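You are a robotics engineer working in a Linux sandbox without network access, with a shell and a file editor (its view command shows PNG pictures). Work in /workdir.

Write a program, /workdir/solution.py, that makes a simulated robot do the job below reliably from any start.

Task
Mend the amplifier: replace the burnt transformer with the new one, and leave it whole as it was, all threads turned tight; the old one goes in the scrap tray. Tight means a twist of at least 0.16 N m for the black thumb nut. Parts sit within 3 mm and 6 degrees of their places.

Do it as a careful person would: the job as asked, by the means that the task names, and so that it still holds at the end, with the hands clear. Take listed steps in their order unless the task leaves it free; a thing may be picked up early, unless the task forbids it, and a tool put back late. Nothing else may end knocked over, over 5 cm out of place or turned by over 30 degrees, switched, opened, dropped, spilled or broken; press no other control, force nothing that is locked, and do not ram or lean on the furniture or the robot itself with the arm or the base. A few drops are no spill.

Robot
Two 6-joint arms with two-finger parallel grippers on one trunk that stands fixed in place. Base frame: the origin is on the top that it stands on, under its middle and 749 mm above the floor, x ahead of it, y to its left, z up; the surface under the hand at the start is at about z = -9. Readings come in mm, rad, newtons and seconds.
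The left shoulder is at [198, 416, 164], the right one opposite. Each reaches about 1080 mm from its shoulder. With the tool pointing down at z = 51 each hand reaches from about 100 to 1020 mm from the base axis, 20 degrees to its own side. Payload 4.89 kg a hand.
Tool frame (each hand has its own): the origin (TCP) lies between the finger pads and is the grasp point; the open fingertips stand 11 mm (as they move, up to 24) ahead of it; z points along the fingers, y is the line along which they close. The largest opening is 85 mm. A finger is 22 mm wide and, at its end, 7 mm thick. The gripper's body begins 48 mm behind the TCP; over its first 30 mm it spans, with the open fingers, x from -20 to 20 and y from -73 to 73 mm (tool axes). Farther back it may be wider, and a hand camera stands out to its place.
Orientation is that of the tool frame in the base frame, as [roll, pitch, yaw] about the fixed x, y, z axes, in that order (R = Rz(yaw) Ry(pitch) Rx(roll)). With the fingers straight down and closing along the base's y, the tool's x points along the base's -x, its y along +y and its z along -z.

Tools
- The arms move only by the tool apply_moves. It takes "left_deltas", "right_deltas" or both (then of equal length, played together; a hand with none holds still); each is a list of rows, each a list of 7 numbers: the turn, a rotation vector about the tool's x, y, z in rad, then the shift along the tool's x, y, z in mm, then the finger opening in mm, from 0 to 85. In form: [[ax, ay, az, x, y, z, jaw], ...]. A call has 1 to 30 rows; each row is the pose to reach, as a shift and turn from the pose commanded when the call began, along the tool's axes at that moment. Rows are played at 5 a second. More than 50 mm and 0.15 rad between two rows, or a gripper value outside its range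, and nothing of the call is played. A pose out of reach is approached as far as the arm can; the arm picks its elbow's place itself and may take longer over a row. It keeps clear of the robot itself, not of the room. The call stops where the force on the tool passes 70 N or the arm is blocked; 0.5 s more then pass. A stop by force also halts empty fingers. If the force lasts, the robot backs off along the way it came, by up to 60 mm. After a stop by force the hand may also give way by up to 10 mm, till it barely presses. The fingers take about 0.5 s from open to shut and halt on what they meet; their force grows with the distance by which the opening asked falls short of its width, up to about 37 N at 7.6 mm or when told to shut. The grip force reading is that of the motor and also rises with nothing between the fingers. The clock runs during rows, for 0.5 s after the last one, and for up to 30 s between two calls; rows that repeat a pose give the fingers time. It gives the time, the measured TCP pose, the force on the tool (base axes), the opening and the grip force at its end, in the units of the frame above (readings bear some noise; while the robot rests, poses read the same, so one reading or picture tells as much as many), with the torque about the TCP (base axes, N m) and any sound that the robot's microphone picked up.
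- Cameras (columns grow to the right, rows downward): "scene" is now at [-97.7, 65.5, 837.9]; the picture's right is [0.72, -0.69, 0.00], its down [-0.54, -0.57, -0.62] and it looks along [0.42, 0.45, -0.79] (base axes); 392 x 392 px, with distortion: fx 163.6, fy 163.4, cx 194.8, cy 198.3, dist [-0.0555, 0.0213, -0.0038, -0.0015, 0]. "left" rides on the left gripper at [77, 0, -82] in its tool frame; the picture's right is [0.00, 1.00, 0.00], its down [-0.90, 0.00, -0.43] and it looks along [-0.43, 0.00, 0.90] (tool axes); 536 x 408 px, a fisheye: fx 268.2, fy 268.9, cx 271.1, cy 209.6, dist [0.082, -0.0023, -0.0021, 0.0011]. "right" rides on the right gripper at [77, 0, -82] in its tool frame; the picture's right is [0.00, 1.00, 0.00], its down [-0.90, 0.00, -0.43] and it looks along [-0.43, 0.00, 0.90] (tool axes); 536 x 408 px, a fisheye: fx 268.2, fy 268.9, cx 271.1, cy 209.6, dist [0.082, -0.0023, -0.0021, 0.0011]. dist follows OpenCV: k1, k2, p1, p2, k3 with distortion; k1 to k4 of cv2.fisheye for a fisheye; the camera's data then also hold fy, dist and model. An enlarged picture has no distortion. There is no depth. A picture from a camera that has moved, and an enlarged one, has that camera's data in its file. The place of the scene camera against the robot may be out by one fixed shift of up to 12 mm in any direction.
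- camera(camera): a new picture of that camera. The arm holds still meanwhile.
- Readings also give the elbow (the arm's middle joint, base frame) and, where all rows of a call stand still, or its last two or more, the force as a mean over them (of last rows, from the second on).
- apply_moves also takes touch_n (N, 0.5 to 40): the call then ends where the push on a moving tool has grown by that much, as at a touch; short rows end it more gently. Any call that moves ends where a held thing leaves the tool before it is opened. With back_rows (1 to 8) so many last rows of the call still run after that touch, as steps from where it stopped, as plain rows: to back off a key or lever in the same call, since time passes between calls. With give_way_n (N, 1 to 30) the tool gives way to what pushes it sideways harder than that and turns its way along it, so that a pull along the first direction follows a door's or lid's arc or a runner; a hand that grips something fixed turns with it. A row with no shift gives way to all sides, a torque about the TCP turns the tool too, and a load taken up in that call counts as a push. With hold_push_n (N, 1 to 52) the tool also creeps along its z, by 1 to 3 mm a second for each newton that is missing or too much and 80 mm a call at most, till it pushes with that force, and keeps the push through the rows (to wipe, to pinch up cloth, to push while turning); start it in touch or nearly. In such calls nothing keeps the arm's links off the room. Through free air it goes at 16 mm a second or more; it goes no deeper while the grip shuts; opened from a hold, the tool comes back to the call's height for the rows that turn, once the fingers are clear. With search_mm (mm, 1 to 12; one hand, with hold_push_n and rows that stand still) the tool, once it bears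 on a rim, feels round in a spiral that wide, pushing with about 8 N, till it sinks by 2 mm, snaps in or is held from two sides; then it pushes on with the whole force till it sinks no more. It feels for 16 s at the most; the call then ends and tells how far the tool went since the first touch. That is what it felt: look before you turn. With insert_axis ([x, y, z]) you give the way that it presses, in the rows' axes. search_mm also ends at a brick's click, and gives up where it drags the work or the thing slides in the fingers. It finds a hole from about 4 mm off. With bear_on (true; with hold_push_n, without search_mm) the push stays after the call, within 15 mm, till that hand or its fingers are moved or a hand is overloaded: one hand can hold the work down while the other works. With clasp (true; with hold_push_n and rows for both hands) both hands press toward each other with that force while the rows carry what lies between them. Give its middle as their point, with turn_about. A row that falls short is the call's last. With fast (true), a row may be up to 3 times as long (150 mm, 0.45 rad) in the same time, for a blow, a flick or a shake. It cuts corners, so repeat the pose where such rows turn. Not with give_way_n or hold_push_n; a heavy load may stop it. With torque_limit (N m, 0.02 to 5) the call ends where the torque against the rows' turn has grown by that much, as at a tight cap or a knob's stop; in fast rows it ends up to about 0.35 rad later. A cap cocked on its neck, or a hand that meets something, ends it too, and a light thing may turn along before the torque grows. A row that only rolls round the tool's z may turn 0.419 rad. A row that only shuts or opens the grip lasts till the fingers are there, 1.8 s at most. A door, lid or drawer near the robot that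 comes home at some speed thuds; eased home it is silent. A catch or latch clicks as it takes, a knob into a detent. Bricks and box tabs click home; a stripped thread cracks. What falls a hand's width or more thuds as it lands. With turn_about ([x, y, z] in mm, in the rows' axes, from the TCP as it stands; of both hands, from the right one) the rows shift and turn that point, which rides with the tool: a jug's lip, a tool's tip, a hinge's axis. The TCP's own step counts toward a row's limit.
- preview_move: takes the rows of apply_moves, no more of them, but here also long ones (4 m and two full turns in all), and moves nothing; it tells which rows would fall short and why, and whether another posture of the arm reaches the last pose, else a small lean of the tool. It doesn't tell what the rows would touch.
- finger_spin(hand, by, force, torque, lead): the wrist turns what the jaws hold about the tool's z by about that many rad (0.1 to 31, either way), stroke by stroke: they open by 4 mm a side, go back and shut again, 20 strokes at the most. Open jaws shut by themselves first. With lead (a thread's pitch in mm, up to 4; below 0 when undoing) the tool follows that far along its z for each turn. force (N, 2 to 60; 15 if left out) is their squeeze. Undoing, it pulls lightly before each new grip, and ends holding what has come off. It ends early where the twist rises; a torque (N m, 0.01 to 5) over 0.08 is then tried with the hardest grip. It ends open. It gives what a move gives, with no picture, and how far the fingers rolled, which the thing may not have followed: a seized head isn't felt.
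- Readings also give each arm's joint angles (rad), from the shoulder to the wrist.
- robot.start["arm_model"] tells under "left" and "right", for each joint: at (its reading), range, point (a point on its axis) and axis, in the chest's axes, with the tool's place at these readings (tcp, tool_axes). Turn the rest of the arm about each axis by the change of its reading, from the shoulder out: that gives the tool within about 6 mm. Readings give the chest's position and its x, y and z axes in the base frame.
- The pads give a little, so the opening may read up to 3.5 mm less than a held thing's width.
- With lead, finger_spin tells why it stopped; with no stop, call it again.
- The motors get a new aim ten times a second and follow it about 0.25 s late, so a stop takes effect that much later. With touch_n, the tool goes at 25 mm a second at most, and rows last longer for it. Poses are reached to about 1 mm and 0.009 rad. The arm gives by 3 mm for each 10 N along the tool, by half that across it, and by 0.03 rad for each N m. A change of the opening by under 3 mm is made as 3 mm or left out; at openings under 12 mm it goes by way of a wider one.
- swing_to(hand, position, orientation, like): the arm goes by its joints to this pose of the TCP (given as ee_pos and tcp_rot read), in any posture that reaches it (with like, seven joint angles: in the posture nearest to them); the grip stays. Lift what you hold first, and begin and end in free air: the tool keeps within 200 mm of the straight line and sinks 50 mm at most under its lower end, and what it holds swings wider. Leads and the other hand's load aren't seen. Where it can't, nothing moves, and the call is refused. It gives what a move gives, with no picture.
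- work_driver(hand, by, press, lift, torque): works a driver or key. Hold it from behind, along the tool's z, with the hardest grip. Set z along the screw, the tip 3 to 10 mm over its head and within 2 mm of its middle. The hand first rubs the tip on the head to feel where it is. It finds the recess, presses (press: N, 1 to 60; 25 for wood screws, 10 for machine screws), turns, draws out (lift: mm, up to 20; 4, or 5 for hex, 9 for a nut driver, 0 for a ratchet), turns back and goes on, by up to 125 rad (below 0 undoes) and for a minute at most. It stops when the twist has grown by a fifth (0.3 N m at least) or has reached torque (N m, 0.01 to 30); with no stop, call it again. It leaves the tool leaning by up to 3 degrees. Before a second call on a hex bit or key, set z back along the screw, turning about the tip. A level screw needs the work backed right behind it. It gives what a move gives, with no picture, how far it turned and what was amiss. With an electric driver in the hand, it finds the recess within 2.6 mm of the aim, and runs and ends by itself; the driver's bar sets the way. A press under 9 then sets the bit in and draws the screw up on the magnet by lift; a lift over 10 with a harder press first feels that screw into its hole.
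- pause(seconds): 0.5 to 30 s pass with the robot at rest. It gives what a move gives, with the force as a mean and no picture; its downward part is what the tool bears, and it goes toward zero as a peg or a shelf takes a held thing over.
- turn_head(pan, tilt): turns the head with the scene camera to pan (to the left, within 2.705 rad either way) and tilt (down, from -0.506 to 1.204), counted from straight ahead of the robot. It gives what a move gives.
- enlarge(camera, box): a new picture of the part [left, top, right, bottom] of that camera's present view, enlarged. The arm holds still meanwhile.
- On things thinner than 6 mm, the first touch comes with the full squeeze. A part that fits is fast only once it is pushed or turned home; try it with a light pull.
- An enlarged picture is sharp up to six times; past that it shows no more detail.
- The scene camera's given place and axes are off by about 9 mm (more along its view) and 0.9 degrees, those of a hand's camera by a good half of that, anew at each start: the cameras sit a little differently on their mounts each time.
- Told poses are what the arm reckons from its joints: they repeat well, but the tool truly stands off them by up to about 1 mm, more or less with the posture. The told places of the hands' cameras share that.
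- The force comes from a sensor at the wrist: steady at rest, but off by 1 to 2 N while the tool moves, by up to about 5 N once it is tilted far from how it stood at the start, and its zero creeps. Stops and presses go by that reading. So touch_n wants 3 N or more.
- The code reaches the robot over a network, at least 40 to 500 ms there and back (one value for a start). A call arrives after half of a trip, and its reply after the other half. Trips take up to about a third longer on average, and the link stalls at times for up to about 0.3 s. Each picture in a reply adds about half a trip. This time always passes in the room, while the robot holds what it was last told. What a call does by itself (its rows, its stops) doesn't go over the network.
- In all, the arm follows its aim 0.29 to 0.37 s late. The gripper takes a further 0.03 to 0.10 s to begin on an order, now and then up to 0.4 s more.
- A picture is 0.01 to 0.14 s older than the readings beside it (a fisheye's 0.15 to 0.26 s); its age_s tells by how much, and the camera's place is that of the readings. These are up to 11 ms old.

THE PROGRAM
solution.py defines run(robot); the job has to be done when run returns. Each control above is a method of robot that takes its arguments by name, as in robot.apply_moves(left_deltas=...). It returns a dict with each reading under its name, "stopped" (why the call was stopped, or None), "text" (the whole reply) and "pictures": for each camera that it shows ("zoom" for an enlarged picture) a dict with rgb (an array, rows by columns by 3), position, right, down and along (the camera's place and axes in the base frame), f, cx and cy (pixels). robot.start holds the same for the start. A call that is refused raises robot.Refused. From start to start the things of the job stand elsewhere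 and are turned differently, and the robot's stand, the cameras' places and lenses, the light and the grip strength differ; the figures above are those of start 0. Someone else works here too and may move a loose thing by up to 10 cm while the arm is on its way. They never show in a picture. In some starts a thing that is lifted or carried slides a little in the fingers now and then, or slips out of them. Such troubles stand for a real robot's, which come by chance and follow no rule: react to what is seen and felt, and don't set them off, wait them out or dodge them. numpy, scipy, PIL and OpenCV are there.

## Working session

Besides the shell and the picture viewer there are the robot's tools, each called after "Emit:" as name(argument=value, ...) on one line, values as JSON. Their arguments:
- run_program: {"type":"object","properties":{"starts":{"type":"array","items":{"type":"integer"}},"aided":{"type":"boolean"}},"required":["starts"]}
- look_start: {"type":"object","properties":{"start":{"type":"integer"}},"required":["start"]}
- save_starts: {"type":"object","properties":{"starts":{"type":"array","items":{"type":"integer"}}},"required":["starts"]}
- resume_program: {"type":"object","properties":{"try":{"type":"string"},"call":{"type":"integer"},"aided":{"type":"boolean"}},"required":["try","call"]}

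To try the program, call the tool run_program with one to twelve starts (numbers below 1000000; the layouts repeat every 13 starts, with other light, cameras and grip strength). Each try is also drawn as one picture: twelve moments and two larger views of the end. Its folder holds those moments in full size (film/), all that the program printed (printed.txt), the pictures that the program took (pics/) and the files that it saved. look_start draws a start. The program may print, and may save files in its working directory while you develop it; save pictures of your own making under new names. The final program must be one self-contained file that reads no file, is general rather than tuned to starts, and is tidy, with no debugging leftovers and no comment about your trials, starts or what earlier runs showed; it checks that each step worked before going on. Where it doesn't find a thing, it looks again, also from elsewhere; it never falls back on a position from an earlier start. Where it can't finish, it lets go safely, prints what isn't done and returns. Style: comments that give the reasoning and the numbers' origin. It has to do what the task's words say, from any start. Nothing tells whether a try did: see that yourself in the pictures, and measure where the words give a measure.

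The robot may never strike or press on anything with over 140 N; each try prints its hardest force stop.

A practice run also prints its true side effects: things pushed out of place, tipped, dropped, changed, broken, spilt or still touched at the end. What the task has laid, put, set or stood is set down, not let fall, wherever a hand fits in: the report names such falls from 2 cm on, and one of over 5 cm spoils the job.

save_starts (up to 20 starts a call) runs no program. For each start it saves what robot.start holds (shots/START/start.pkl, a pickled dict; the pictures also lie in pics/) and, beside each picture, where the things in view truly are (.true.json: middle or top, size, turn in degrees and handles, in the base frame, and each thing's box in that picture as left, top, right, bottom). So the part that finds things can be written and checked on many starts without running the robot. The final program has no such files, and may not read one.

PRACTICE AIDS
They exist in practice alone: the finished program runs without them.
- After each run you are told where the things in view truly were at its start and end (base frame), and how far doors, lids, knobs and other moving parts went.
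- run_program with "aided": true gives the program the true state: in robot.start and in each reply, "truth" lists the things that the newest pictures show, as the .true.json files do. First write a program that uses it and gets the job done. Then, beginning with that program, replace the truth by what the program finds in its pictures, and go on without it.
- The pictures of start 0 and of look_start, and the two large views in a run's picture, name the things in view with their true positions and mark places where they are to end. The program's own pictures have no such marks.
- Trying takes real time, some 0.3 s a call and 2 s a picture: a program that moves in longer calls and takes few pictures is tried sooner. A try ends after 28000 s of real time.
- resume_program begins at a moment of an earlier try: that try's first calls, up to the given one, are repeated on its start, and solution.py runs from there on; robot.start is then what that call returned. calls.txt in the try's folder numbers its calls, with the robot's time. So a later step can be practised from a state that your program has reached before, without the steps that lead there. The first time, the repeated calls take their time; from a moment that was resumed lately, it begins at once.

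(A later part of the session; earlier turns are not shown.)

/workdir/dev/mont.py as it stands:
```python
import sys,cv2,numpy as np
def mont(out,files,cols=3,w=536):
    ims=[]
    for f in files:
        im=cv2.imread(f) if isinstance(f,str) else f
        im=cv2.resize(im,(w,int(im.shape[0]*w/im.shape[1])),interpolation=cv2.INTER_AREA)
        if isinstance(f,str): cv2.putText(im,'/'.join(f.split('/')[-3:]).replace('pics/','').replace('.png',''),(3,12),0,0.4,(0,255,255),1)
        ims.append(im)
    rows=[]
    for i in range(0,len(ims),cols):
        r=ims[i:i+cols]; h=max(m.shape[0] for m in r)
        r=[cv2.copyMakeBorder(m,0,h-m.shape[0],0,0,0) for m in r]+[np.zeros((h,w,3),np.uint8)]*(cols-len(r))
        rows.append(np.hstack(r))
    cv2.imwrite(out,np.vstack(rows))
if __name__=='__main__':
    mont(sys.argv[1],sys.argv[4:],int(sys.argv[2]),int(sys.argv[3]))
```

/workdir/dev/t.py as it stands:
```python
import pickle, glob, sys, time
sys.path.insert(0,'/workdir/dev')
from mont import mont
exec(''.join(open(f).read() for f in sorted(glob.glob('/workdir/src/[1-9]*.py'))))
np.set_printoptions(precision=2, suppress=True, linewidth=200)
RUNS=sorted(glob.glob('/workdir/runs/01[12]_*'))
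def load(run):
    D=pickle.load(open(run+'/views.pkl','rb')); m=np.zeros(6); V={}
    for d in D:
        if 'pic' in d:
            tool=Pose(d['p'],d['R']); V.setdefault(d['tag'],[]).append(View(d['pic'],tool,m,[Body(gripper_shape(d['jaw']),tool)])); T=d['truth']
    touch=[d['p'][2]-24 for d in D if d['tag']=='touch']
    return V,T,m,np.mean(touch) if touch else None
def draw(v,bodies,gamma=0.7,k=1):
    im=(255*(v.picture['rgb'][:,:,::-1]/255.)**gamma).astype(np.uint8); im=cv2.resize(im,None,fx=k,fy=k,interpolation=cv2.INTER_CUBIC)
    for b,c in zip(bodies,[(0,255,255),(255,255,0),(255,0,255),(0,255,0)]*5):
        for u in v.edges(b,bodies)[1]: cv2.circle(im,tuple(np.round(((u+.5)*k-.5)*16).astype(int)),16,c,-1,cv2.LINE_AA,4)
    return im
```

```bash
cd /workdir && sed -n 1,330p src/5_job.py
```

```text
# ---------------------------------------------------------------- moving and looking

TOUCH = 4           # N: the least push that tells from the 2 N error of the moving sensor
SQUEEZE = 9         # the jaws press hardest from 7.6 mm on; no more, so empty jaws can't catch the stud
LOOSE = (3, 3, 2, 0.05, 0.05)       # slack of a fit: for a part that may lie anyhow,
LEVEL = (3, 3, 0.1, 0, 0)           # and for a thing that stands flat at a known height


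class Hand:
    """The working hand with its camera and its load."""

    def __init__(self, robot):
        self.robot = robot
        self.arm = Arm(robot, "left")
        self.scene = Scene(self.arm.base)
        self.mount = np.zeros(6)
        self.held = None        # the part in the fingers,
        self.hold = None        # and its body in the tool frame
        self.tight = False      # whether the nut was last turned to its torque

    def load(self):
        return [Body(self.hold.shape, self.arm.pose * self.hold.pose, self.hold.scale)] if self.held else []

    def check_grip(self):
        if self.held:
            part = self.held
            part.pose = self.arm.pose * self.hold.pose
            if self.arm.opening < self.arm.jaw + SQUEEZE / 2:
                self.held = None
                raise Hitch(f"the {part.name} slipped out of the fingers")

    def move(self, goal, **options):
        stopped = self.arm.move(goal, **options)
        self.check_grip()
        return stopped

    def route(self, goal):
        """Up, across and down: just over the stud and what is on it, or high over tall things."""
        scene, start = self.scene, self.arm.pose
        level = max(start.p[2], goal.p[2])
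        if scene.seat:
            top = scene.seat.p[2] + STUD_TIP * scene.scale
            top = max([top] + [part.pose.p[2] + part.height * scene.scale for part in scene.parts
                               if part.pose and part is not self.held])
            hang = -(goal.R @ self.hold.pose.p)[2] if self.held else fingertip(self.arm.jaw) + 4
            level = max(level, top + hang + 5)
            gaps = scene.mapped(scene.headroom, np.array([pose.p for pose in self.arm.path(start, goal, 20)]))
            if gaps.min() < min(gaps[0], gaps[-1], 80) - 15:
                level = HIGH
        return [start.at_height(level), goal.at_height(level), goal]

    def travel(self, goal):
        for waypoint in self.route(goal):
            if norm(waypoint.p - self.arm.pose.p) + 100 * abs(waypoint.R - self.arm.pose.R).max() > 1.5:
                if self.move(waypoint):
                    raise Hitch("the arm was stopped on its way")

    def settle(self, goal):
        """Take out what a long move has left over, which is about 1 mm."""
        for _ in range(3):
            if norm(goal.p - self.arm.pose.p) + 50 * abs(goal.R - self.arm.pose.R).max() > 0.4:
                self.move(goal, step=10)

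    def view(self, picture, before):
        tool = self.arm.pose
        return View(picture, tool, self.mount, [Body(gripper_shape(self.arm.opening), tool), *before])

    def wide_view(self):
        return self.view(self.robot.camera(camera="left")["pictures"]["left"], self.load())

    def close_view(self, target, radius, before=()):
        """An enlarged picture round a point; `before` are bodies that may hide some of it."""
        lens = self.robot.start["pictures"]["left"]
        ray = (self.arm.pose * (CAMERA + self.mount[:3])).inward(target)
        angle, spread = np.arctan2(norm(ray[:2]), ray[2]), np.arctan2(radius, norm(ray))
        stretch = lens["dist"][0] * angle ** 2
        size = np.array(lens["rgb"].shape[1::-1])
        middle = lens["f"] * angle * (1 + stretch) * unit(ray[:2]) + [lens["cx"], lens["cy"]]
        middle, half = np.clip(middle, 0, size), lens["f"] * spread * (1 + 3 * stretch)
        box = np.r_[np.maximum(middle - half, 0), np.minimum(middle + half, size)].round().tolist()
        return self.view(self.robot.enlarge(camera="left", box=box)["pictures"]["zoom"], before)

    def vantage(self, point):
        """A pose high enough to be safe anywhere, with the point well in view."""
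        out = self.arm.outward(point)
        return Pose(self.arm.base + unit(out) * np.clip(norm(out) + 35, 260, 400) + HIGH * UP,
                    down(bearing(out), np.interp(norm(out), (365, 480), (STRAIGHT, 0))))

    def overhead(self, point):
        """A low pose with the camera about over the point; near the base the tool has to lean."""
        out = self.arm.outward(point)
        beyond = np.clip(self.scene.mapped(self.scene.headroom, point[None])[0] - 55, -10, 40)
        return Pose(point + beyond * unit(out) + 65 * UP, down(bearing(out), STRAIGHT * (norm(out) < 330)))

    def sweep(self, radius, bearings):
        views = []
        for angle in np.radians(bearings):
            self.travel(Pose(self.arm.base + radius * heading(angle) + HIGH * UP, down(angle, 0.15)))
            views.append(self.wide_view())
        return views

    def outlooks(self, near):
        """Pictures to seek a thing in: first of where it was, then of all the bench, twice."""
        if near is None:
            yield self.scene.wide_views
        else:
            self.travel(self.vantage(near))
            yield [self.wide_view()]
        yield self.sweep(400, (-60, -30, 0, 30, 60))
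        yield self.sweep(INNER, (75, 40, 5, -30, -65))

    def search(self, name, postures, suits, near=None, before=(), slack=LOOSE, rescale=0.0):
        """Find a thing from high up. `postures` gives the ways it may lie at a place."""
        for views in self.outlooks(near):
            found = []
            for view in views:
                middle = view.eye if len(views) > 1 else near
                found += [guess for guess in guesses(view, postures(middle), 380 if len(views) > 1 else 200, 1.5, 4)
                          if self.scene.workable(guess.pose.p) and suits(view, guess)]
            for _ in range(3):
                if not found:
                    break
                place = max(found, key=lambda guess: guess.score).pose.p
                found = [guess for guess in found if norm((guess.pose.p - place) * FLAT) > 20]
                self.travel(self.vantage(place))
                view = self.close_view(place + 15 * UP, 90, [*before, *self.load()])
                body = recognise(view, postures(place), 25, slack, rescale)
                if body.score > SURE:
                    return body
        raise Unfinished(f"I can't find the {name}")

    def find_tray(self, near=None):
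        """Find the one big red patch, and measure its outline from above."""
        scene = self.scene

        def patch(views):
            grid = scene.grid() + TRAY_WALL * UP
            red = np.any([scene.red(view, grid) & view.shown(grid) for view in views], 0)
            blobs, _ = cv2.findContours(cv2.medianBlur(red.astype(np.uint8), 5), cv2.RETR_EXTERNAL,
                                        cv2.CHAIN_APPROX_SIMPLE)
            for blob in sorted(blobs, key=cv2.contourArea, reverse=True):
                cell, sides, degrees = cv2.minAreaRect(blob)
                middle, sides = scene.grid()[0, 0] + CELL * np.r_[cell, 0], CELL * (np.array(sides) + 1)
                if 95 < sides.min() and sides.max() < 210 and scene.workable(middle):   # it is about 150 by 130
                    return tray_body(middle, np.radians(degrees), *sides)
            return None

        for views in self.outlooks(near):
            rough = patch(views)
            if rough:
                self.travel(self.vantage(rough.pose.p))
                scene.tray = patch([self.wide_view()]) or rough
                return
        raise Unfinished("I can't find the scrap tray")

    def recheck_tray(self):
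        """Look whether the tray still lies under the hand; if not, find it again."""
        scene, view = self.scene, self.wide_view()
        grid = level_grid(scene.tray.pose.p + TRAY_WALL * UP, 110, CELL)
        inside = (abs(scene.tray.inward(grid))[..., :2] < scene.tray.shape.boxes.max((0, 1))[:2] - 8).all(2)
        inside &= view.shown(grid)
        if (scene.bare(view, grid) & inside).sum() < 0.04 * inside.sum():
            return True
        self.find_tray(scene.tray.pose.p)
        return False

    def measure_stack(self, stack):
        """Measure the camera's mount, the parts' scale and the seat on the untouched stack."""
        scene, arm = self.scene, self.arm
        top = stack.outward((scene.nut.level + scene.nut.height) * UP)
        out = unit(arm.outward(top))
        # One leaning view tells the camera's depth on its mount, rolled ones its shift across.
        poses = [Pose(top + 35 * out + 125 * UP, down(bearing(out), STRAIGHT))]
        for roll, beyond, aside, over in ((0, 70, 0, 70), (2.1, 10, 45, 70), (0, 0, 0, 45),
                                          (-2.1, 10, -45, 70), (0, 0, 0, 80)):
            poses.append(arm.rolled(top + beyond * out + aside * np.cross(UP, out) + over * UP, -UP, roll))
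        views = []
        for pose in poses:
            self.travel(pose)
            views.append(self.close_view(top - 25 * UP, 75))
        stack, nut = calibrate(views, stack.shaped(scene.assembly(scene.stack[:2])), scene.nut.level + 0.7)

        # A touch on the nut ties the camera's heights to those of the fingertips.
        touch = arm.rolled(nut.outward(scene.nut.height * UP) + fingertip(0) * UP, -UP, 0)
        arm.grip(0)
        self.move(touch + 8 * UP)
        felt = self.move(touch + -4 * UP, step=1, touch_n=TOUCH)
        error = arm.pose.p[2] - touch.p[2]
        self.move(touch + 15 * UP)
        arm.grip(85)
        if not felt or abs(error) > 3.5:
            raise Hitch("the nut isn't where it was seen")
        self.mount[2] -= error
        scene.scale, scene.seat = stack.scale, stack.pose + error * UP
        scene.bench = scene.seat.p[2] + FEET * scene.scale
        scene.old.pose, scene.disc.pose = scene.home(scene.old), scene.home(scene.disc)
        scene.nut.pose = nut.pose + error * UP

    def locate_chassis(self, pose=None):
        """Look at the seat and what is on it, from the given pose or from overhead."""
        scene = self.scene
        shape, last = scene.assembly(scene.stack), scene.seat

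        def postures(place):
            return [Body(shape, Pose(place, last.R).at_height(last.p[2]), scene.scale)]

        self.travel(pose or self.overhead(last.p + STUD_TIP * UP))
        view = self.close_view(last.outward(np.array([15, 0, 15])), 70, self.load())
        body = recognise(view, postures(last.p), 12, LEVEL)
        stayed = body.score > SURE
        if not stayed:
            body = self.search("amplifier", postures, scene.is_chassis, last.p, slack=LEVEL)
        scene.seat = body.pose
        for part in scene.parts:
            if part.pose and norm(last.inward(part.pose.p)[:2]) < 6:
                part.pose = body.pose * last.inverse() * part.pose
        return stayed

    def refit_seat(self, view, before):
        """Correct the seat by a view that shows it with a part on the stud."""
        scene = self.scene
        view.blockers[1:] = [before]
        body = Body(scene.assembly(scene.stack), scene.seat, scene.scale)
        body = best_fit(body.spun(NUDGES), view, (1, 1, 0, 0, 0, 0.05))
        if body.score > SURE:
            scene.seat = body.pose

    def locate(self, part):
        """Find how a part lies now, from two close views: one alone hardly shows a tilt."""
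        scene = self.scene
        for _ in range(3):
            if part in scene.stack:
                if self.locate_chassis():
                    return
                continue
            middle = part.pose.outward(part.height / 2 * UP)
            pose = self.overhead(middle + part.height / 2 * UP)
            self.travel(pose)
            views = [self.close_view(middle, 30 + 0.7 * part.width, scene.others(part))]
            body = recognise(views[0], [scene.body(part), *scene.postures(part, middle)], 12, LOOSE)
            if body.score > SURE and part.matches(views[0], body):
                out = self.arm.outward(middle)
                self.travel(Pose(pose.p - 40 * unit(out) - 20 * UP, down(bearing(out), 0.25 * (norm(out) < INNER))))
                views.append(self.close_view(middle, 30 + 0.7 * part.width, scene.others(part)))
                body, = fit([body], views, (3, 3, 3, 0.1, 0.1, 0.05 * part.keyed))
                if body.score > SURE:
                    part.pose = body.pose
                    if scene.on_stud(part):
                        self.refit_seat(views[0], body)
                    return
            part.pose = self.search(part.name, lambda place: scene.postures(part, place),
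                                    lambda view, body: scene.is_part(part, view, body),
                                    middle, scene.others(part)).pose
        raise Unfinished(f"I can't make out how the {part.name} lies")

    def check_hold(self, view=None):
        """Look whether the part has slid or swung in the fingers."""
        body, = self.load()
        view = view or self.close_view(body.outward(self.held.band * UP), 10 + 0.9 * self.held.width)
        if view.agreement(body) < 0.85 * self.hold.score:
            pivot, hinge = body.outward(self.held.band * UP), self.arm.pose.R[:, 1]
            postures = [Body(body.shape, Pose(pivot + drop * UP, turn(swing * hinge)) * (body.pose + -pivot), body.scale)
                        for drop in np.arange(-10, 4, 1.4) for swing in (-0.24, -0.12, 0, 0.12, 0.24)]
            best = best_fit([body, *guesses(view, postures, 8, 0.7, 1)[:3]], view,
                            (3, 3, 3, 0.1, 0.1, 0.1 * self.held.keyed))
            if best.score > view.agreement(body) + 0.05:
                self.hold = Body(best.shape, self.arm.pose.inverse() * best.pose, best.scale, best.score)
        self.check_grip()


# ---------------------------------------------------------------- the job

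TIGHT = 0.24        # N m: half as much again as the 0.16 asked for, to cover the sensor's error
TRIES = 6


class Job(Hand):
    """The steps of the repair."""

    def choose(self, part, options):
        """Of (cost, tool poses, result) the cheapest whose poses are clear and within reach."""
        opening = min(part.width * self.scene.scale + 16, 85)
        ranked = []
        for cost, poses, result in options:
            roll = max(abs(self.arm.roll(pose)) for pose in poses)
            known, unknown = np.min([self.scene.clearance(pose, opening, part) for pose in poses], 0)
            if roll < ROLL_LIMIT and known > -2:
                cost += 0.1 * roll ** 2 + max(0, 3 - known) + 0.2 * max(0, 10 - unknown)
                ranked.append((cost, poses, result))
        for _, poses, result in sorted(ranked, key=lambda option: option[0])[:25]:
            if all(self.arm.reaches(self.route(pose)) for pose in poses):
                return result
        return None

    def grasps(self, part):
        """Ways to take a part by its rim: the angle of the camera from the plug, the lean,
        and the tool's pose in the part's frame. The fingers keep 44 degrees off a plug."""
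        spins = np.add.outer((0, np.pi), (0, -0.4, 0.4, -0.8, 0.8)).ravel() if part.keyed else np.arange(16) * np.pi / 8
        band = part.band * self.scene.scale
        for spin in wrap(spins):
            for lean in (0, 0.25, STRAIGHT, 0.6):
                axes = down(spin + np.pi, lean)
                tip = part.bite + 11 * np.sin(lean)     # a leaning finger's corner hangs lower than its middle
                back = fingertip(part.width * self.scene.scale) - (band - tip) / np.cos(lean)
                yield spin, lean, Pose(band * UP - back * axes[:, 2], axes)

    def reach_round(self, part, grasp):
        """Bring the open fingers down beside the part, after a last look from just above."""
        scene = self.scene
        if grasp is None:
            raise Unfinished(f"I can't get the fingers round the {part.name}")
        if part.pose.tilt < 0.05:
            part.pose = Pose(part.pose.p, turn(part.pose.yaw * UP))
        self.travel(part.pose * grasp + (part.height * scene.scale + 8) * UP)
        body = scene.body(part)
        view = self.close_view(body.outward(part.band * UP), 12 + 0.9 * part.width, scene.others(part))
        body, = fit([body], [view], (*LEVEL, 0.05 * part.keyed))
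        if body.score < SURE:
            raise Hitch(f"the {part.name} is no longer where it was")
        part.pose = body.pose
        self.arm.grip(part.width * scene.scale + 16)
        self.move(part.pose * grasp, step=5, touch_n=2 * TOUCH)
        if norm(self.arm.pose.p - (part.pose * grasp).p) > 2.5:
            raise Hitch(f"the fingers didn't get down beside the {part.name}")
        self.settle(part.pose * grasp)

    def take(self, part):
        """Close on the part, and note how it sits in the fingers."""
        scene = self.scene
        width = part.width * scene.scale
```

```bash
cd /workdir && sed -n 331,650p src/5_job.py; cat dev/tail.py; cat lg; cat dev/show.py
```

```text
        self.arm.grip(width - SQUEEZE)
        if abs(self.arm.opening - width) > 4:
            raise Hitch(f"the fingers didn't close on the {part.name}")
        body = scene.body(part)
        view = self.close_view(body.outward(part.band * UP), 10 + 0.9 * part.width)
        # Its height is known now, so its size in this picture is the yardstick for later slides.
        body, = fit([body], [view], (*LEVEL, 0.05 * part.keyed), rescale=0.02)
        self.held, self.hold = part, Body(body.shape, self.arm.pose.inverse() * body.pose, body.scale, body.score)
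        scene.stack = [other for other in scene.stack if other is not part]

    def lift(self):
        """Lift the part, minding the pull as long as it is on the stud."""
        scene, part = self.scene, self.held
        if scene.on_stud(part):
            rise = scene.seat.p[2] + STUD_TIP * scene.scale + 3 - part.pose.p[2]
            # The chassis weighs about 10 N: a pull that much over a transformer's 5 N would lift it.
            if self.move(self.arm.pose + rise * UP, step=5, touch_n=12):
                self.set_down(scene.home(part))
                raise Hitch(f"the {part.name} sticks on the stud")

    def pick(self, part, grasp):
        self.reach_round(part, grasp)
        self.take(part)
        self.lift()

    def tool_for(self, pose):
        return pose * self.hold.pose.inverse()

    def lower(self, pose, force=TOUCH):
        """Lower the held part till it touches; gives how far over `pose` that was."""
        goal = self.tool_for(pose)
        if self.arm.pose.p[2] < goal.p[2] + 5 or not self.move(goal + 3 * UP, step=3, touch_n=force):
            self.move(goal + -6 * UP, step=1, touch_n=force)
        return self.arm.pose.p[2] - goal.p[2]

    def release(self):
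        part, self.held = self.held, None
        self.arm.grip(self.arm.opening + 14)
        self.move(self.arm.pose + ((part.height if part else 30) + 10) * UP, step=20)
        self.arm.jaw = 85.0

    def set_down(self, pose):
        # A false touch is over at the second go; something in the way is still there.
        if abs(self.lower(pose)) > 4.5 and abs(self.lower(pose, 2 * TOUCH)) > 4.5:
            raise Hitch(f"the {self.held.name} didn't come to rest where it should")
        self.release()

    def facings(self, grasp, middle, part):
        """Options to stand a part at `middle`, turned any way; a plug is counted into its length."""
        for yaw in np.arange(24) * np.pi / 12:
            pose = Pose(middle - 11 * part.keyed * heading(yaw), turn(yaw * UP))
            yield 0, [pose * grasp], pose

    def park(self):
        """Set the held part down on a spot that is seen to be bare."""
        scene, part = self.scene, self.held
        for spot in scene.free_spots(part):
            pose = self.choose(part, self.facings(self.hold.pose.inverse(), spot, part))
            if pose:
                self.travel(self.route(self.tool_for(pose))[1])
                self.check_hold()
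                view, grid = self.wide_view(), level_grid(spot, part.width / 2 + 12, 2)
                if (view.shown(grid) & ~scene.bare(view, grid)).mean() < 0.04:
                    self.move(self.tool_for(pose) + 12 * UP)
                    self.set_down(pose)
                    return
        raise Unfinished(f"there is no free spot for the {part.name}")

    def easy_grasp(self, part):
        return self.choose(part, ((8 * lean, [part.pose * grasp], grasp) for _, lean, grasp in self.grasps(part)))

    def clear_away(self, part):
        """Take a part off the stud, or from where it lies, and park it."""
        if part is self.scene.nut and self.scene.on_stud(part):
            self.unscrew()
        else:
            self.pick(part, self.easy_grasp(part))
        self.park()

    def spin_nut(self, grasp, way):
        """One go of turning the nut on (1) or off (-1) its thread, whose pitch is 1 mm."""
        stopped = self.arm.spin(by=31 * way, lead=way, force=15 if way > 0 else 30,
                                torque=TIGHT if way > 0 else 2 * TIGHT)
        self.scene.nut.pose = Pose((self.arm.pose * grasp.inverse()).p)
        return stopped

    def unscrew(self):
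        scene, nut = self.scene, self.scene.nut
        self.tight = False
        # The fingers are centred anew for each go; off centre they would walk the chassis along.
        for _ in range(5):
            grasp = self.easy_grasp(nut)
            self.reach_round(nut, grasp)
            scene.stack = [part for part in scene.stack if part is not nut]
            if "come off" in self.spin_nut(grasp, -1):
                self.take(nut)
                self.lift()
                return
            self.release()
        raise Hitch("the nut didn't come off")

    def scrap(self, part):
        """Set the part down in the tray. With a leaning grip the arm reaches a tray close to its base too."""
        scene = self.scene

        def floor():
            return scene.tray.pose.p + TRAY_FLOOR * UP

        options = ((abs(spin) + 4 * abs(lean - STRAIGHT), [part.pose * grasp], grasp)
                   for spin, lean, grasp in self.grasps(part))
        self.pick(part, self.choose(part, options))
        for _ in range(3):
            pose = self.choose(part, self.facings(self.hold.pose.inverse(), floor(), part))
            if not pose:
                break
            self.travel(self.route(self.tool_for(pose))[1])
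            self.check_hold()
            if self.recheck_tray():
                self.set_down(pose)
                return
        raise Hitch("the tray can't be reached with this grip")

    def build_in(self, part):
        """Put a part on the stud. If no grip suits both places, stand it somewhere handier first."""
        scene = self.scene
        home = scene.home(part)
        if part.keyed:      # the plug toward the camera, so that it is seen with its socket
            options = ((2 * abs(spin) + 4 * lean, [part.pose * grasp, home * grasp], grasp)
                       for spin, lean, grasp in self.grasps(part) if abs(spin) < 1)
        else:
            options = ((0, [part.pose * grasp], grasp) for _, lean, grasp in self.grasps(part) if not lean)
        grasp = self.choose(part, options)
        if grasp is None:
            self.clear_away(part)
            return
        self.pick(part, grasp)
        self.over_stud()
        if part is scene.nut:
            self.start_nut()
        else:
            self.slide_on()

    def place_on_stud(self):
        """Where the held part belongs. A round one is turned as suits the wrist."""
        home = self.scene.home(self.held)
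        if self.held.keyed:
            return home
        tool = self.arm.rolled(home.p, -UP, 0)
        return Pose(home.p, turn((tool * self.hold.pose).yaw * UP))

    def over_stud(self):
        """Look at the stud from beside it, where the load doesn't hide it, then line up over its tip."""
        scene = self.scene
        over = (STUD_TIP - self.held.level) * scene.scale
        for _ in range(3):
            tool = self.tool_for(self.place_on_stud()) + (over + 10) * UP
            aside = max((side * tool.R[:, 1] for side in (-45, 45)),
                        key=lambda shift: -abs(norm(self.arm.outward(tool.p + shift)) - 380))
            if self.locate_chassis(tool + (aside + 15 * tool.R[:, 0]) * FLAT):
                self.check_hold()
                self.move(self.tool_for(self.place_on_stud()) + (over + 8) * UP)
                self.settle(self.tool_for(self.place_on_stud()) + (over + 3) * UP)
                return
        raise Hitch("the stud doesn't show clearly")

    def feel_for_stud(self):
        """Feel round on the stud's tip till the part's hole drops over it."""
        self.arm.play([self.arm.pose] * 2, hold_push_n=6, search_mm=3, insert_axis=(-UP @ self.arm.pose.R).tolist())
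        self.check_grip()

    def slide_on(self):
        """Lower a transformer or the disc down the stud, and let go once it is seated."""
        scene, part = self.scene, self.held
        home, over = self.place_on_stud(), (STUD_TIP - part.level) * scene.scale
        if self.move(self.tool_for(home) + (over - 5) * UP, step=1.5, touch_n=10):
            self.feel_for_stud()
        for attempt in range(3):
            if part.keyed:
                # Halt with the plug just over the socket's rim and line the two up in one picture.
                self.move(self.tool_for(home) + 11 * UP, step=5, touch_n=2 * TOUCH)
                view = self.close_view(home.outward(np.array([20, 0, 20])), 62)
                self.check_hold(view)
                load, = fit(self.load(), [view], (1, 1, 0, 0, 0, 0.03))
                self.hold.pose = self.arm.pose.inverse() * load.pose
                self.refit_seat(view, load)
                home = self.place_on_stud()
                self.settle(self.tool_for(home) + 11 * UP)
            self.lower(home, TOUCH + 2 * attempt)
            self.check_hold()
            if scene.seated(part):
                break
        self.release()

    def start_nut(self):
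        """Stand the nut on the stud's tip and give it its first turns."""
        nut = self.held
        self.lower(self.place_on_stud() + (STUD_TIP - nut.level - 1) * UP, 1.5 * TOUCH)
        self.held = None
        self.tight = "torque asked for" in self.spin_nut(self.hold.pose.inverse(), 1)
        self.release()

    def tighten(self):
        """Turn the nut on till the wrist feels the torque."""
        # The stud has six turns of thread to go through, and a call makes two or three.
        for _ in range(4):
            grasp = self.easy_grasp(self.scene.nut)
            self.reach_round(self.scene.nut, grasp)
            self.tight = "torque asked for" in self.spin_nut(grasp, 1)
            self.release()
            if self.tight:
                return True
        return False

    def screw_on(self, nut):
        """A nut that jams above its seat, or never comes tight, is taken off to be started anew."""
        if not self.scene.on_stud(nut):
            self.build_in(nut)
        elif self.tight or nut.pose.tilt > 0.15 or not self.tighten():
            self.clear_away(nut)

    def let_go(self):
        """Get back to an empty, open hand in free air."""
        if self.held:
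            self.lift()
            self.park()
        else:
            self.release()

    def achieve(self, part, done, action):
        """Act till a fresh look shows the part as it should be."""
        why = "it didn't end up in its place"
        for attempt in range(TRIES + 1):
            try:
                if self.held or self.arm.jaw < 85:
                    self.let_go()
                self.locate(part)
                if done(part):
                    return
                if attempt < TRIES:
                    action(part)
            except Hitch as hitch:
                why = hitch
        raise Unfinished(f"{TRIES} goes at the {part.name} failed: {why}")

    def find_things(self):
        scene, arm = self.scene, self.arm
        # The right hand waits high up by its own base, clear of the left arm and of the room.
        other = Arm(self.robot, "right")
        other.move(other.pose.at_height(max(other.pose.p[2], HIGH + 30)))
        other.move(Pose(other.base + INNER * heading(0.7) + (HIGH + 30) * UP, other.pose.R))
        scene.wide_views = self.sweep(340, (55, 18, -18, -55))
        shape = scene.assembly(scene.stack)

        def sizes(place):
            return [Body(shape, Pose(place).at_height(scene.bench - FEET), scale) for scale in (0.93, 0.99, 1.05, 1.11)]

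        near = None
        for attempt in range(3):
            try:
                stack = self.search("amplifier", sizes, scene.is_chassis, near, slack=LEVEL, rescale=0.05)
                near = stack.pose.p
                self.measure_stack(stack)
                break
            except Hitch as hitch:
                self.mount[:] = 0
                if attempt == 2:
                    raise Unfinished(hitch) from hitch
        scene.map_bench()
        scene.new.pose = self.search(scene.new.name, lambda place: scene.postures(scene.new, place)[:1],
                                     lambda view, body: scene.is_part(scene.new, view, body), slack=LEVEL).pose
        self.find_tray()
        scene.map_bench()

    def fit_part(self, part):
        self.achieve(part, self.scene.seated, self.build_in)
        self.scene.stack.append(part)

    def fit_nut(self):
        self.achieve(self.scene.nut, lambda nut: self.tight and self.scene.seated(nut), self.screw_on)

    def steps(self):
        scene = self.scene
        return [("finding the things", self.find_things),
                ("taking off the nut", lambda: self.achieve(scene.nut, scene.parked, self.clear_away)),
                ("taking off the disc", lambda: self.achieve(scene.disc, scene.parked, self.clear_away)),
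                ("scrapping the burnt transformer", lambda: self.achieve(scene.old, scene.in_tray, self.scrap)),
                ("fitting the new transformer", lambda: self.fit_part(scene.new)),
                ("putting the disc back", lambda: self.fit_part(scene.disc)),
                ("tightening the nut", self.fit_nut)]

    def withdraw(self):
        """Put down whatever is still held, at worst right where it is, and lift the hand clear."""
        try:
            self.let_go()
        except (Hitch, Unfinished):
            if self.held:
                self.arm.move(self.arm.pose.at_height(self.scene.bench), step=4, touch_n=TOUCH)
            self.release()
        self.arm.move(self.arm.pose.at_height(max(self.arm.pose.p[2], 200)))


def run(robot):
    job = Job(robot)
    steps = job.steps()
    try:
        while steps:
            steps[0][1]()
            steps.pop(0)
        print("The amplifier is mended and the burnt transformer is in the scrap tray.")
    except (Unfinished, Hitch, robot.Refused) as trouble:
        print(f"Stopped: {trouble}. Not done: {', '.join(name for name, _ in steps)}.")
    finally:
        job.withdraw()


# ======================= DEV INSTRUMENTATION =======================
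import functools, pickle, time, traceback
np.set_printoptions(precision=2, suppress=True, linewidth=200)
_log = open('log.txt', 'w'); _J = []; _depth = [0]; _views = []; _T = {}
def say(*a): print('%6.1f' % (_J[0].arm.reading['time'] if _J else 0), ' ' * _depth[0] + ' '.join(map(_s, a)), file=_log, flush=True)
def _s(x):
    if isinstance(x, Pose): return '[%.1f %.1f %.1f y%.1f t%.1f]' % (*x.p, np.degrees(x.yaw), np.degrees(x.tilt))
    if isinstance(x, Body): return '%s s%.3f q%.2f' % (_s(x.pose), x.scale, x.score)
    if isinstance(x, Part): return x.name.split()[0]
    if isinstance(x, View): return 'V%d' % x.n
    if isinstance(x, (list, tuple)): return '(' + ' '.join(map(_s, x[:3])) + ')'
    if isinstance(x, float): return '%.2f' % x
    if callable(x) or hasattr(x, '__next__'): return '.'
    return str(x)
def _trace(owner, name, enter=True, after=None):
    f = getattr(owner, name)
    @functools.wraps(f)
    def g(self, *a, **k):
        if enter: say('>', name, *a[:2])
        _depth[0] += 1
        try: r = f(self, *a, **k)
        except (Hitch, Unfinished) as e:
            if not getattr(e, 'told', 0): say('!!', type(e).__name__, e); e.told = 1
            raise
        finally: _depth[0] -= 1
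        if r is not None or after: say('<', name, r if r is not None else '', *(after(self, *a) if after else ()))
        return r
    setattr(owner, name, g)
_N = {'burnt': 'burnt transformer', 'new': 'new transformer', 'clamp': 'clamp disc', 'thumb': 'black thumb nut'}
def _true(p):
    t = _T.get(_N[p.name.split()[0]])
    return 'TRUE %s y%s t%s z%s' % (t['centre'], t['yaw'], t['tilt'], t['foot_top_z']) if t else ''
for n in 'search park clear_away scrap build_in feel_for_stud slide_on start_nut tighten let_go withdraw'.split():
    if hasattr(Job, n): _trace(Job, n)
for n in 'lower choose recheck_tray reach_round set_down over_stud measure_stack achieve'.split(): _trace(Job, n, False)
_trace(Job, 'locate', False, lambda j, p: (p.pose, _true(p)))
_trace(Job, 'locate_chassis', False, lambda j, *a: (j.scene.seat,))
_trace(Job, 'refit_seat', False, lambda j, *a: (j.scene.seat,))
_trace(Job, 'find_tray', False, lambda j, *a: (j.scene.tray, 2 * j.scene.tray.shape.boxes.max((0, 1))[:2]))
_trace(Job, 'find_things', False, lambda j, *a: (j.scene.seat, j.scene.scale, j.mount[:3], np.degrees(j.mount[3:]), 'bench', j.scene.bench, 'nut', j.scene.seat.inward(j.scene.nut.pose.p) / j.scene.scale))
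_trace(Job, 'take', False, lambda j, *a: (j.hold, 'w/s', j.arm.opening / j.scene.scale))
_trace(Job, 'check_hold', False, lambda j, *a: (j.hold, 'world', j.held.pose))
_m = Part.matches
def _mm(self, view, body):
    if self.keyed:
        w, h = (view.tint(body.outward(radius * CIRCLE + 25 * UP))[:, 0] for radius in (25, 7.5)); say('matches', self, np.percentile(w, [50, 70, 85]) - np.median(h))
    return _m(self, view, body)
Part.matches = _mm
_rec = recognise
def recognise(view, *a, **k):
    b = _rec(view, *a, **k); say('recognise', view, b); _views[view.n]['fits'] = [_plain(b)]; return b
_fit = fit
def _plain(b): return dict(shape=vars(b.shape), p=b.pose.p, R=b.pose.R, scale=b.scale, score=b.score)
def fit(bodies, views, *a, **k):
    r = _fit(bodies, views, *a, **k)
    if traceback.extract_stack(limit=2)[0].name not in ('recognise', 'calibrate', '<genexpr>', 'take'): say('fit', views, r)
    for v in views: _views[v.n]['fits'] = [_plain(b) for b in r]; _views[v.n]['mount'] = v.mount.copy()
    return r
_view = Job.view
def _v(self, picture, before):
    v = _view(self, picture, before); v.n = len(_views)
    _views.append(dict(pic=picture, p=v.tool.p, R=v.tool.R, mount=v.mount.copy(), blockers=[_plain(b) for b in v.blockers], fits=[], truth=dict(_T)))
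    return v
Job.view = _v
class _Spy:
    def __init__(s, r): s.r = r; s.start = r.start; s.Refused = r.Refused
    def __getattr__(s, n):
        def call(**k):
            r = getattr(s.r, n)(**k)
            for t in r.get('truth', []):
                if 'centre' in t: _T[t['name']] = t
            x = ' | '.join(l for l in r['text'].split('\n') if not l.startswith(('time', 'left_', 'right_', 'chest', 'head', 'left joints', 'right joints', 'stops so far')))
            if n in ('apply_moves', 'finger_spin', 'swing_to') and x: say('  ~', n, x[:330].replace('the force on the tool changed by as much as was asked', 'TOUCH'), r['left_ee_pos'], r['left_ft_force'], r['left_grip_width'])
            return r
        return call
_init = Job.__init__
def _i(self, robot): _init(self, robot); _J.append(self)
Job.__init__ = _i
_run = run
def run(robot):
    try: _run(_Spy(robot))
    except Exception: say(traceback.format_exc()); print(traceback.format_exc()[-400:])
    finally:
        say('END cpu %.0f' % time.process_time(), 'views', len(_views)); pickle.dump(_views, open('views.pkl', 'wb'))
#!/bin/bash
sed -E 's/apply_moves stopped in row ([0-9]*) \(left hand\): /R\1 /; s/; the commanded pose[^(]*/ /; s/ +/ /g' /workdir/runs/$1/log.txt | cut -c1-${2:-170}
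from t import *
def unplain(b): return Body(Shape(**b['shape']),Pose(b['p'],b['R']),b['scale'],b['score'])
def views(run):
    D=pickle.load(open(glob.glob('/workdir/runs/%s/views.pkl'%run)[0],'rb')); 
    class L:
        def __len__(s): return len(D)
        def __getitem__(s,i):
            d=D[i]; v=View(d['pic'],Pose(d['p'],d['R']),d['mount'].copy(),[unplain(b) for b in d['blockers']]); v.fits=[unplain(b) for b in d['fits']]; v.truth=d['truth']; return v
    return L()
if __name__=='__main__':
    V=views(sys.argv[1]); ims=[]
    for i in sys.argv[4:]:
        v=V[int(i.strip('r'))]; im=draw(v,[] if 'r' in i else v.fits); cv2.putText(im,i,(5,22),0,.8,(0,0,255),2); ims.append(im)
    mont('/tmp/a.png',ims,int(sys.argv[2]),int(sys.argv[3]))
```

```bash
cd /workdir && for s in 1 4 6 8 9 10 11 12; do echo == $s; ./lg 018_start$s 150 | grep '!!\|matches\|left the tool\|thud\|END'; done; cat dev/t.py | head -60
```

```text
== 1
 379.4 matches burnt [0.06 0.09 0.11]
 398.0 matches new [0.47 0.48 0.5 ]
 445.3 matches new [0.5 0.51 0.52]
 684.1 END cpu 43 views 69
== 4
 331.9 matches burnt [0.08 0.1 0.12]
 338.7 matches new [0.52 0.54 0.55]
 379.5 matches new [0.54 0.55 0.56]
 398.8 ~ R4 the held thing left the tool (487.10 538.00 83.60) (0.50 0.90 0.50) 33.10
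 400.4 !! Hitch the clamp disc slipped out of the fingers
 667.9 END cpu 46 views 78
== 6
 370.3 ~ R8 the held thing left the tool (346.50 381.70 74.60) (-0.60 0.20 -0.40) 48.30
 372.5 !! Hitch the burnt transformer slipped out of the fingers
 389.1 matches burnt [0.46 0.47 0.48]
 405.3 !! Unfinished I can't make out how the burnt transformer lies
 410.2 END cpu 35 views 41
== 8
 356.4 matches burnt [0.05 0.06 0.1 ]
 363.0 matches new [0.57 0.58 0.6 ]
 404.6 matches new [0.56 0.57 0.58]
 455.4 matches new [0.59 0.6 0.6 ]
 724.4 END cpu 45 views 72
== 9
 381.6 matches burnt [0.07 0.1 0.12]
 389.6 matches new [0.58 0.59 0.61]
 434.9 matches new [0.6 0.6 0.6]
 497.0 matches new [0.57 0.58 0.6 ]
 536.1 matches new [0.57 0.58 0.6 ]
 769.1 END cpu 48 views 88
== 10
 346.6 matches burnt [0.05 0.08 0.1 ]
 365.5 matches new [0.6 0.61 0.62]
 415.0 matches new [0.6 0.61 0.61]
 689.4 END cpu 43 views 69
== 11
 371.2 matches burnt [0.05 0.06 0.1 ]
 377.6 matches new [0.49 0.5 0.51]
 406.7 matches new [0.49 0.49 0.51]
 464.3 matches new [0.51 0.52 0.53]
1071.4 END cpu 48 views 93
== 12
 318.4 matches burnt [0.06 0.08 0.11]
 325.8 matches new [0.54 0.55 0.55]
 366.5 matches new [0.55 0.55 0.56]
 602.4 END cpu 40 views 65
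import pickle, glob, sys, time
sys.path.insert(0,'/workdir/dev')
from mont import mont
exec(''.join(open(f).read() for f in sorted(glob.glob('/workdir/src/[1-9]*.py'))))
np.set_printoptions(precision=2, suppress=True, linewidth=200)
RUNS=sorted(glob.glob('/workdir/runs/01[12]_*'))
def load(run):
    D=pickle.load(open(run+'/views.pkl','rb')); m=np.zeros(6); V={}
    for d in D:
        if 'pic' in d:
            tool=Pose(d['p'],d['R']); V.setdefault(d['tag'],[]).append(View(d['pic'],tool,m,[Body(gripper_shape(d['jaw']),tool)])); T=d['truth']
    touch=[d['p'][2]-24 for d in D if d['tag']=='touch']
    return V,T,m,np.mean(touch) if touch else None
def draw(v,bodies,gamma=0.7,k=1):
    im=(255*(v.picture['rgb'][:,:,::-1]/255.)**gamma).astype(np.uint8); im=cv2.resize(im,None,fx=k,fy=k,interpolation=cv2.INTER_CUBIC)
    for b,c in zip(bodies,[(0,255,255),(255,255,0),(255,0,255),(0,255,0)]*5):
        for u in v.edges(b,bodies)[1]: cv2.circle(im,tuple(np.round(((u+.5)*k-.5)*16).astype(int)),16,c,-1,cv2.LINE_AA,4)
    return im
```

```bash
cd /workdir && ./lg 018_start6 170 | sed -n '/> scrap/,$p'; ./py dev/show.py 018_start6 4 380 33 34 35 36 37 38 39 40
```

```text
 351.8 > scrap burnt
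 351.8 < choose [-5.1 0.0 24.5 y-0.0 t154.8]
 356.3 fit (V30) ([342.8 614.6 1.4 y-145.2 t0.0] s1.022 q0.87)
 365.7 < take [-5.3 -0.3 24.6 y-0.1 t154.7] s1.021 q0.82 w/s 56.08
 369.0 < choose [267.5 154.5 -4.8 y150.0 t0.0]
 370.3 ~ R8 the held thing left the tool (346.50 381.70 74.60) (-0.60 0.20 -0.40) 48.30
 372.5 !! Hitch the burnt transformer slipped out of the fingers
 372.5 > let_go
 378.6 recognise V32 [334.9 393.2 53.5 y125.2 t4.9] s1.022 q0.08
 378.6 > search burnt transformer .
 385.0 recognise V34 [290.4 320.5 -4.8 y111.0 t0.0] s1.022 q0.72
 385.0 < search [290.4 320.5 -4.8 y111.0 t0.0] s1.022 q0.72
 389.1 recognise V35 [291.1 319.8 -4.8 y111.0 t0.0] s1.022 q0.55
 389.1 matches burnt [0.46 0.47 0.48]
 389.1 > search burnt transformer .
 395.1 recognise V37 [291.0 321.1 -4.8 y111.0 t0.0] s1.022 q0.78
 395.1 < search [291.0 321.1 -4.8 y111.0 t0.0] s1.022 q0.78
 399.4 recognise V38 [290.3 319.9 -4.8 y107.4 t0.1] s1.022 q0.23
 399.4 > search burnt transformer .
 405.3 recognise V40 [289.9 319.4 -4.0 y113.2 t3.1] s1.022 q0.58
 405.3 < search [289.9 319.4 -4.0 y113.2 t3.1] s1.022 q0.58
 405.3 !! Unfinished I can't make out how the burnt transformer lies
 405.3 > withdraw
 405.3 > let_go
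 410.2 END cpu 35 views 41
```

View /tmp/a.png

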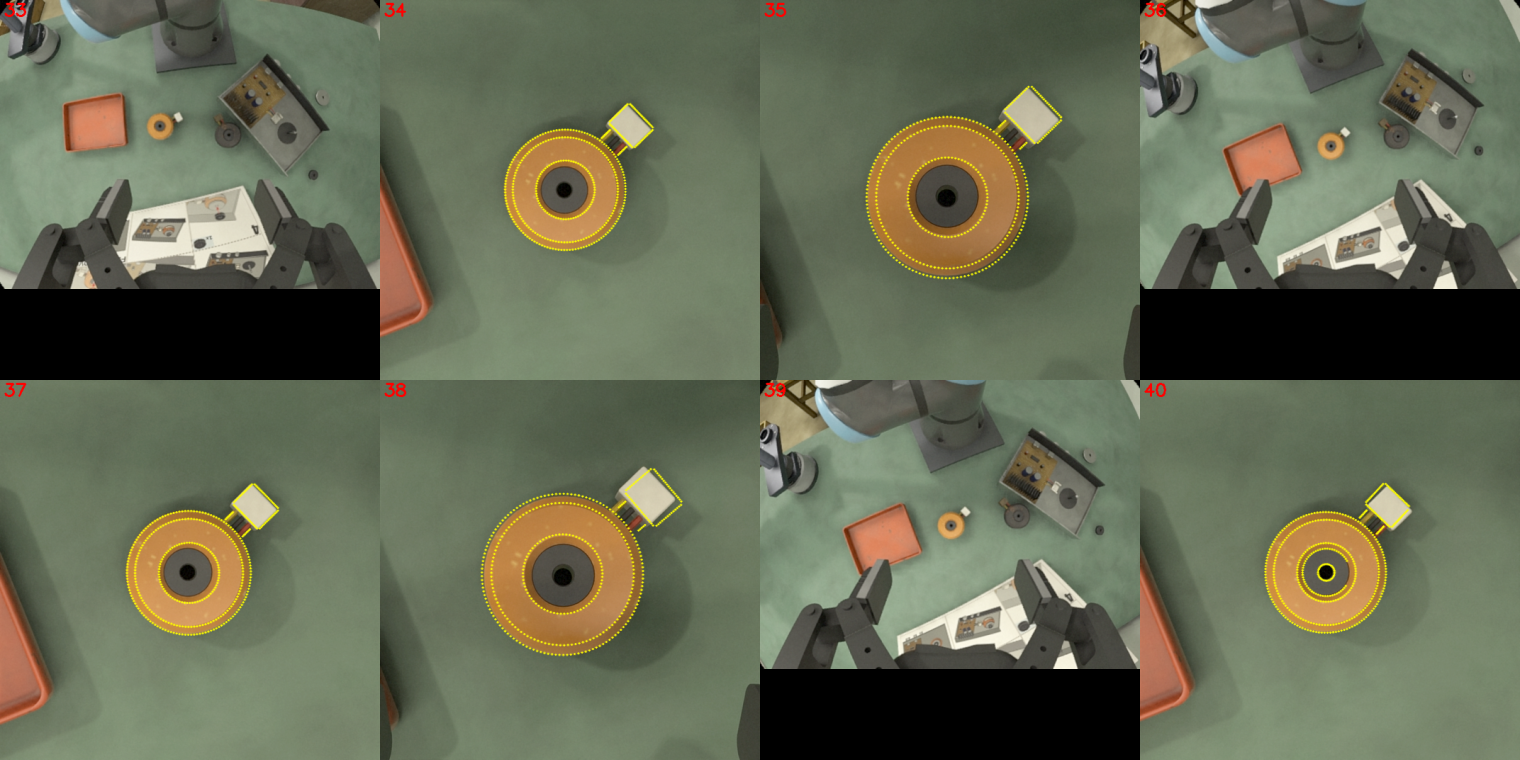

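```bash
cd /workdir && ./lg 018_start9 175 | awk '/> build_in new/{f=1} /> build_in clamp/{f=0} f' | grep -v 'recognise\|choose\|matches\|> slide' | head -70
```

```text
 392.8 > build_in new
 392.8 > clear_away new
 403.9 fit (V38) ([224.4 476.7 -4.5 y-22.8 t0.0] s0.962 q0.87)
 412.7 < take [-5.5 0.1 25.3 y-131.6 t154.8] s0.959 q0.82 w/s 55.32
 412.7 > park
 417.7 < check_hold [-5.5 0.1 25.3 y-131.6 t154.8] s0.959 q0.82 world [434.8 652.0 50.3 y-0.0 t0.3]
 422.3 < check_hold [-5.0 -0.3 25.2 y-131.5 t154.8] s0.959 q0.75 world [68.1 729.3 51.5 y75.0 t0.3]
 427.3 ~ R4 TOUCH (63.40 734.10 20.90) (1.00 -0.30 -1.50) 53.20
 428.6 < lower 1.37
 438.4 fit (V44 V45) ([65.8 729.2 -5.0 y75.0 t1.3] s0.962 q0.82)
 438.4 < locate [65.8 729.2 -5.0 y75.0 t1.3] TRUE [69.0, 740.0, 8.0] y75.0 t0 z[-5.0, 21.0]
 438.4 > build_in new
 445.9 fit (V46) ([65.9 730.1 -4.9 y75.1 t0.0] s0.962 q0.89)
 451.5 < take [-0.5 -0.2 22.4 y0.1 t179.8] s0.958 q0.88 w/s 56.16
 459.9 < locate_chassis True [279.4 703.1 2.6 y-138.0 t0.0]
 459.9 < check_hold [-0.1 -0.0 22.7 y-0.0 t179.5] s0.958 q0.81 world [237.1 726.8 54.8 y-137.4 t0.5]
 468.9 < check_hold [-0.1 -0.0 22.7 y-0.0 t179.5] s0.958 q0.81 world [279.4 702.7 12.8 y-138.3 t0.5]
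 468.9 fit (V50) ([279.3 703.0 12.8 y-138.1 t0.5] s0.958 q0.77)
 468.9 < refit_seat [279.2 703.1 2.6 y-138.0 t0.0]
 473.5 ~ R6 TOUCH (278.40 702.40 26.90) (-0.20 0.00 -2.10) 54.00
 475.4 < lower 1.63
 475.4 < check_hold [-0.2 0.3 22.7 y-0.3 t179.5] s0.958 q0.81 world [278.5 702.9 4.2 y-138.1 t0.2]
 476.9 < check_hold [-0.2 0.3 22.7 y-0.3 t179.5] s0.958 q0.81 world [279.7 703.1 13.0 y-138.1 t0.4]
 476.9 fit (V52) ([279.6 702.9 13.0 y-138.2 t0.4] s0.958 q0.77)
 476.9 < refit_seat [279.3 702.8 2.6 y-138.0 t0.0]
 481.5 ~ R3 TOUCH (279.60 702.30 27.10) (-0.20 0.20 -2.00) 54.00
 482.9 < lower 1.83
 482.9 < check_hold [-0.1 0.2 22.7 y-0.1 t179.5] s0.958 q0.81 world [279.5 702.7 4.4 y-138.2 t0.4]
 484.3 < check_hold [-0.1 0.2 22.7 y-0.1 t179.5] s0.958 q0.81 world [278.6 702.7 13.2 y-137.7 t0.2]
 484.3 fit (V54) ([279.0 702.9 13.2 y-137.6 t0.2] s0.958 q0.78)
 484.3 < refit_seat [279.5 703.1 2.6 y-138.0 t0.0]
 488.9 ~ R6 TOUCH (279.30 702.60 27.10) (-0.40 0.20 -2.10) 54.00
 490.8 < lower 1.83
 490.8 < check_hold [-0.1 -0.1 22.6 y-0.2 t179.5] s0.958 q0.72 world [279.5 702.7 4.5 y-138.1 t0.2]
 500.2 fit (V56 V57) ([280.0 703.7 4.2 y-138.2 t0.4] s0.962 q0.88)
 500.2 < refit_seat [278.9 703.1 2.6 y-138.1 t0.0]
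 500.2 < locate [280.0 703.7 4.2 y-138.2 t0.4] TRUE [272.0, 696.0, 17.0] y-138.0 t0 z[4.0, 30.0]
 500.2 > build_in new
 503.2 fit (V58) ([280.1 703.3 4.2 y-138.2 t0.0] s0.962 q0.85)
 512.0 < take [0.0 0.0 22.5 y0.3 t179.6] s0.960 q0.72 w/s 56.16
 518.0 < locate_chassis True [279.4 703.0 3.0 y-138.0 t0.0]
 518.0 < check_hold [0.0 0.0 22.5 y0.3 t179.6] s0.960 q0.72 world [238.3 726.5 52.7 y-137.9 t0.1]
 526.9 < check_hold [0.0 0.0 22.5 y0.3 t179.6] s0.960 q0.72 world [279.4 702.9 14.1 y-137.9 t0.1]
 526.9 fit (V62) ([279.4 702.9 14.1 y-137.8 t0.1] s0.960 q0.77)
 526.9 < refit_seat [279.4 702.9 3.0 y-138.0 t0.0]
 528.6 ~ R6 TOUCH (279.40 703.10 26.50) (-0.60 -0.30 -2.10) 54.00
 530.4 < lower 1.00
 530.4 < check_hold [0.1 0.1 22.5 y0.2 t179.6] s0.960 q0.72 world [279.5 703.0 4.0 y-138.3 t0.1]
 539.3 fit (V64 V65) ([279.7 703.8 3.9 y-138.3 t0.4] s0.962 q0.88)
 539.3 < refit_seat [279.1 703.2 3.0 y-138.1 t0.0]
 539.3 < locate [279.7 703.8 3.9 y-138.3 t0.4] TRUE [272.0, 696.0, 17.0] y-139.0 t0 z[4.0, 30.0]
 545.3 fit (V66 V67) ([423.0 741.7 -7.0 y-0.1 t4.9] s0.962 q0.74)
 545.3 < locate [423.0 741.7 -7.0 y-0.1 t4.9] TRUE [422.0, 741.0, -1.0] y-150.0 t0 z[-5.0, 3.0]
```

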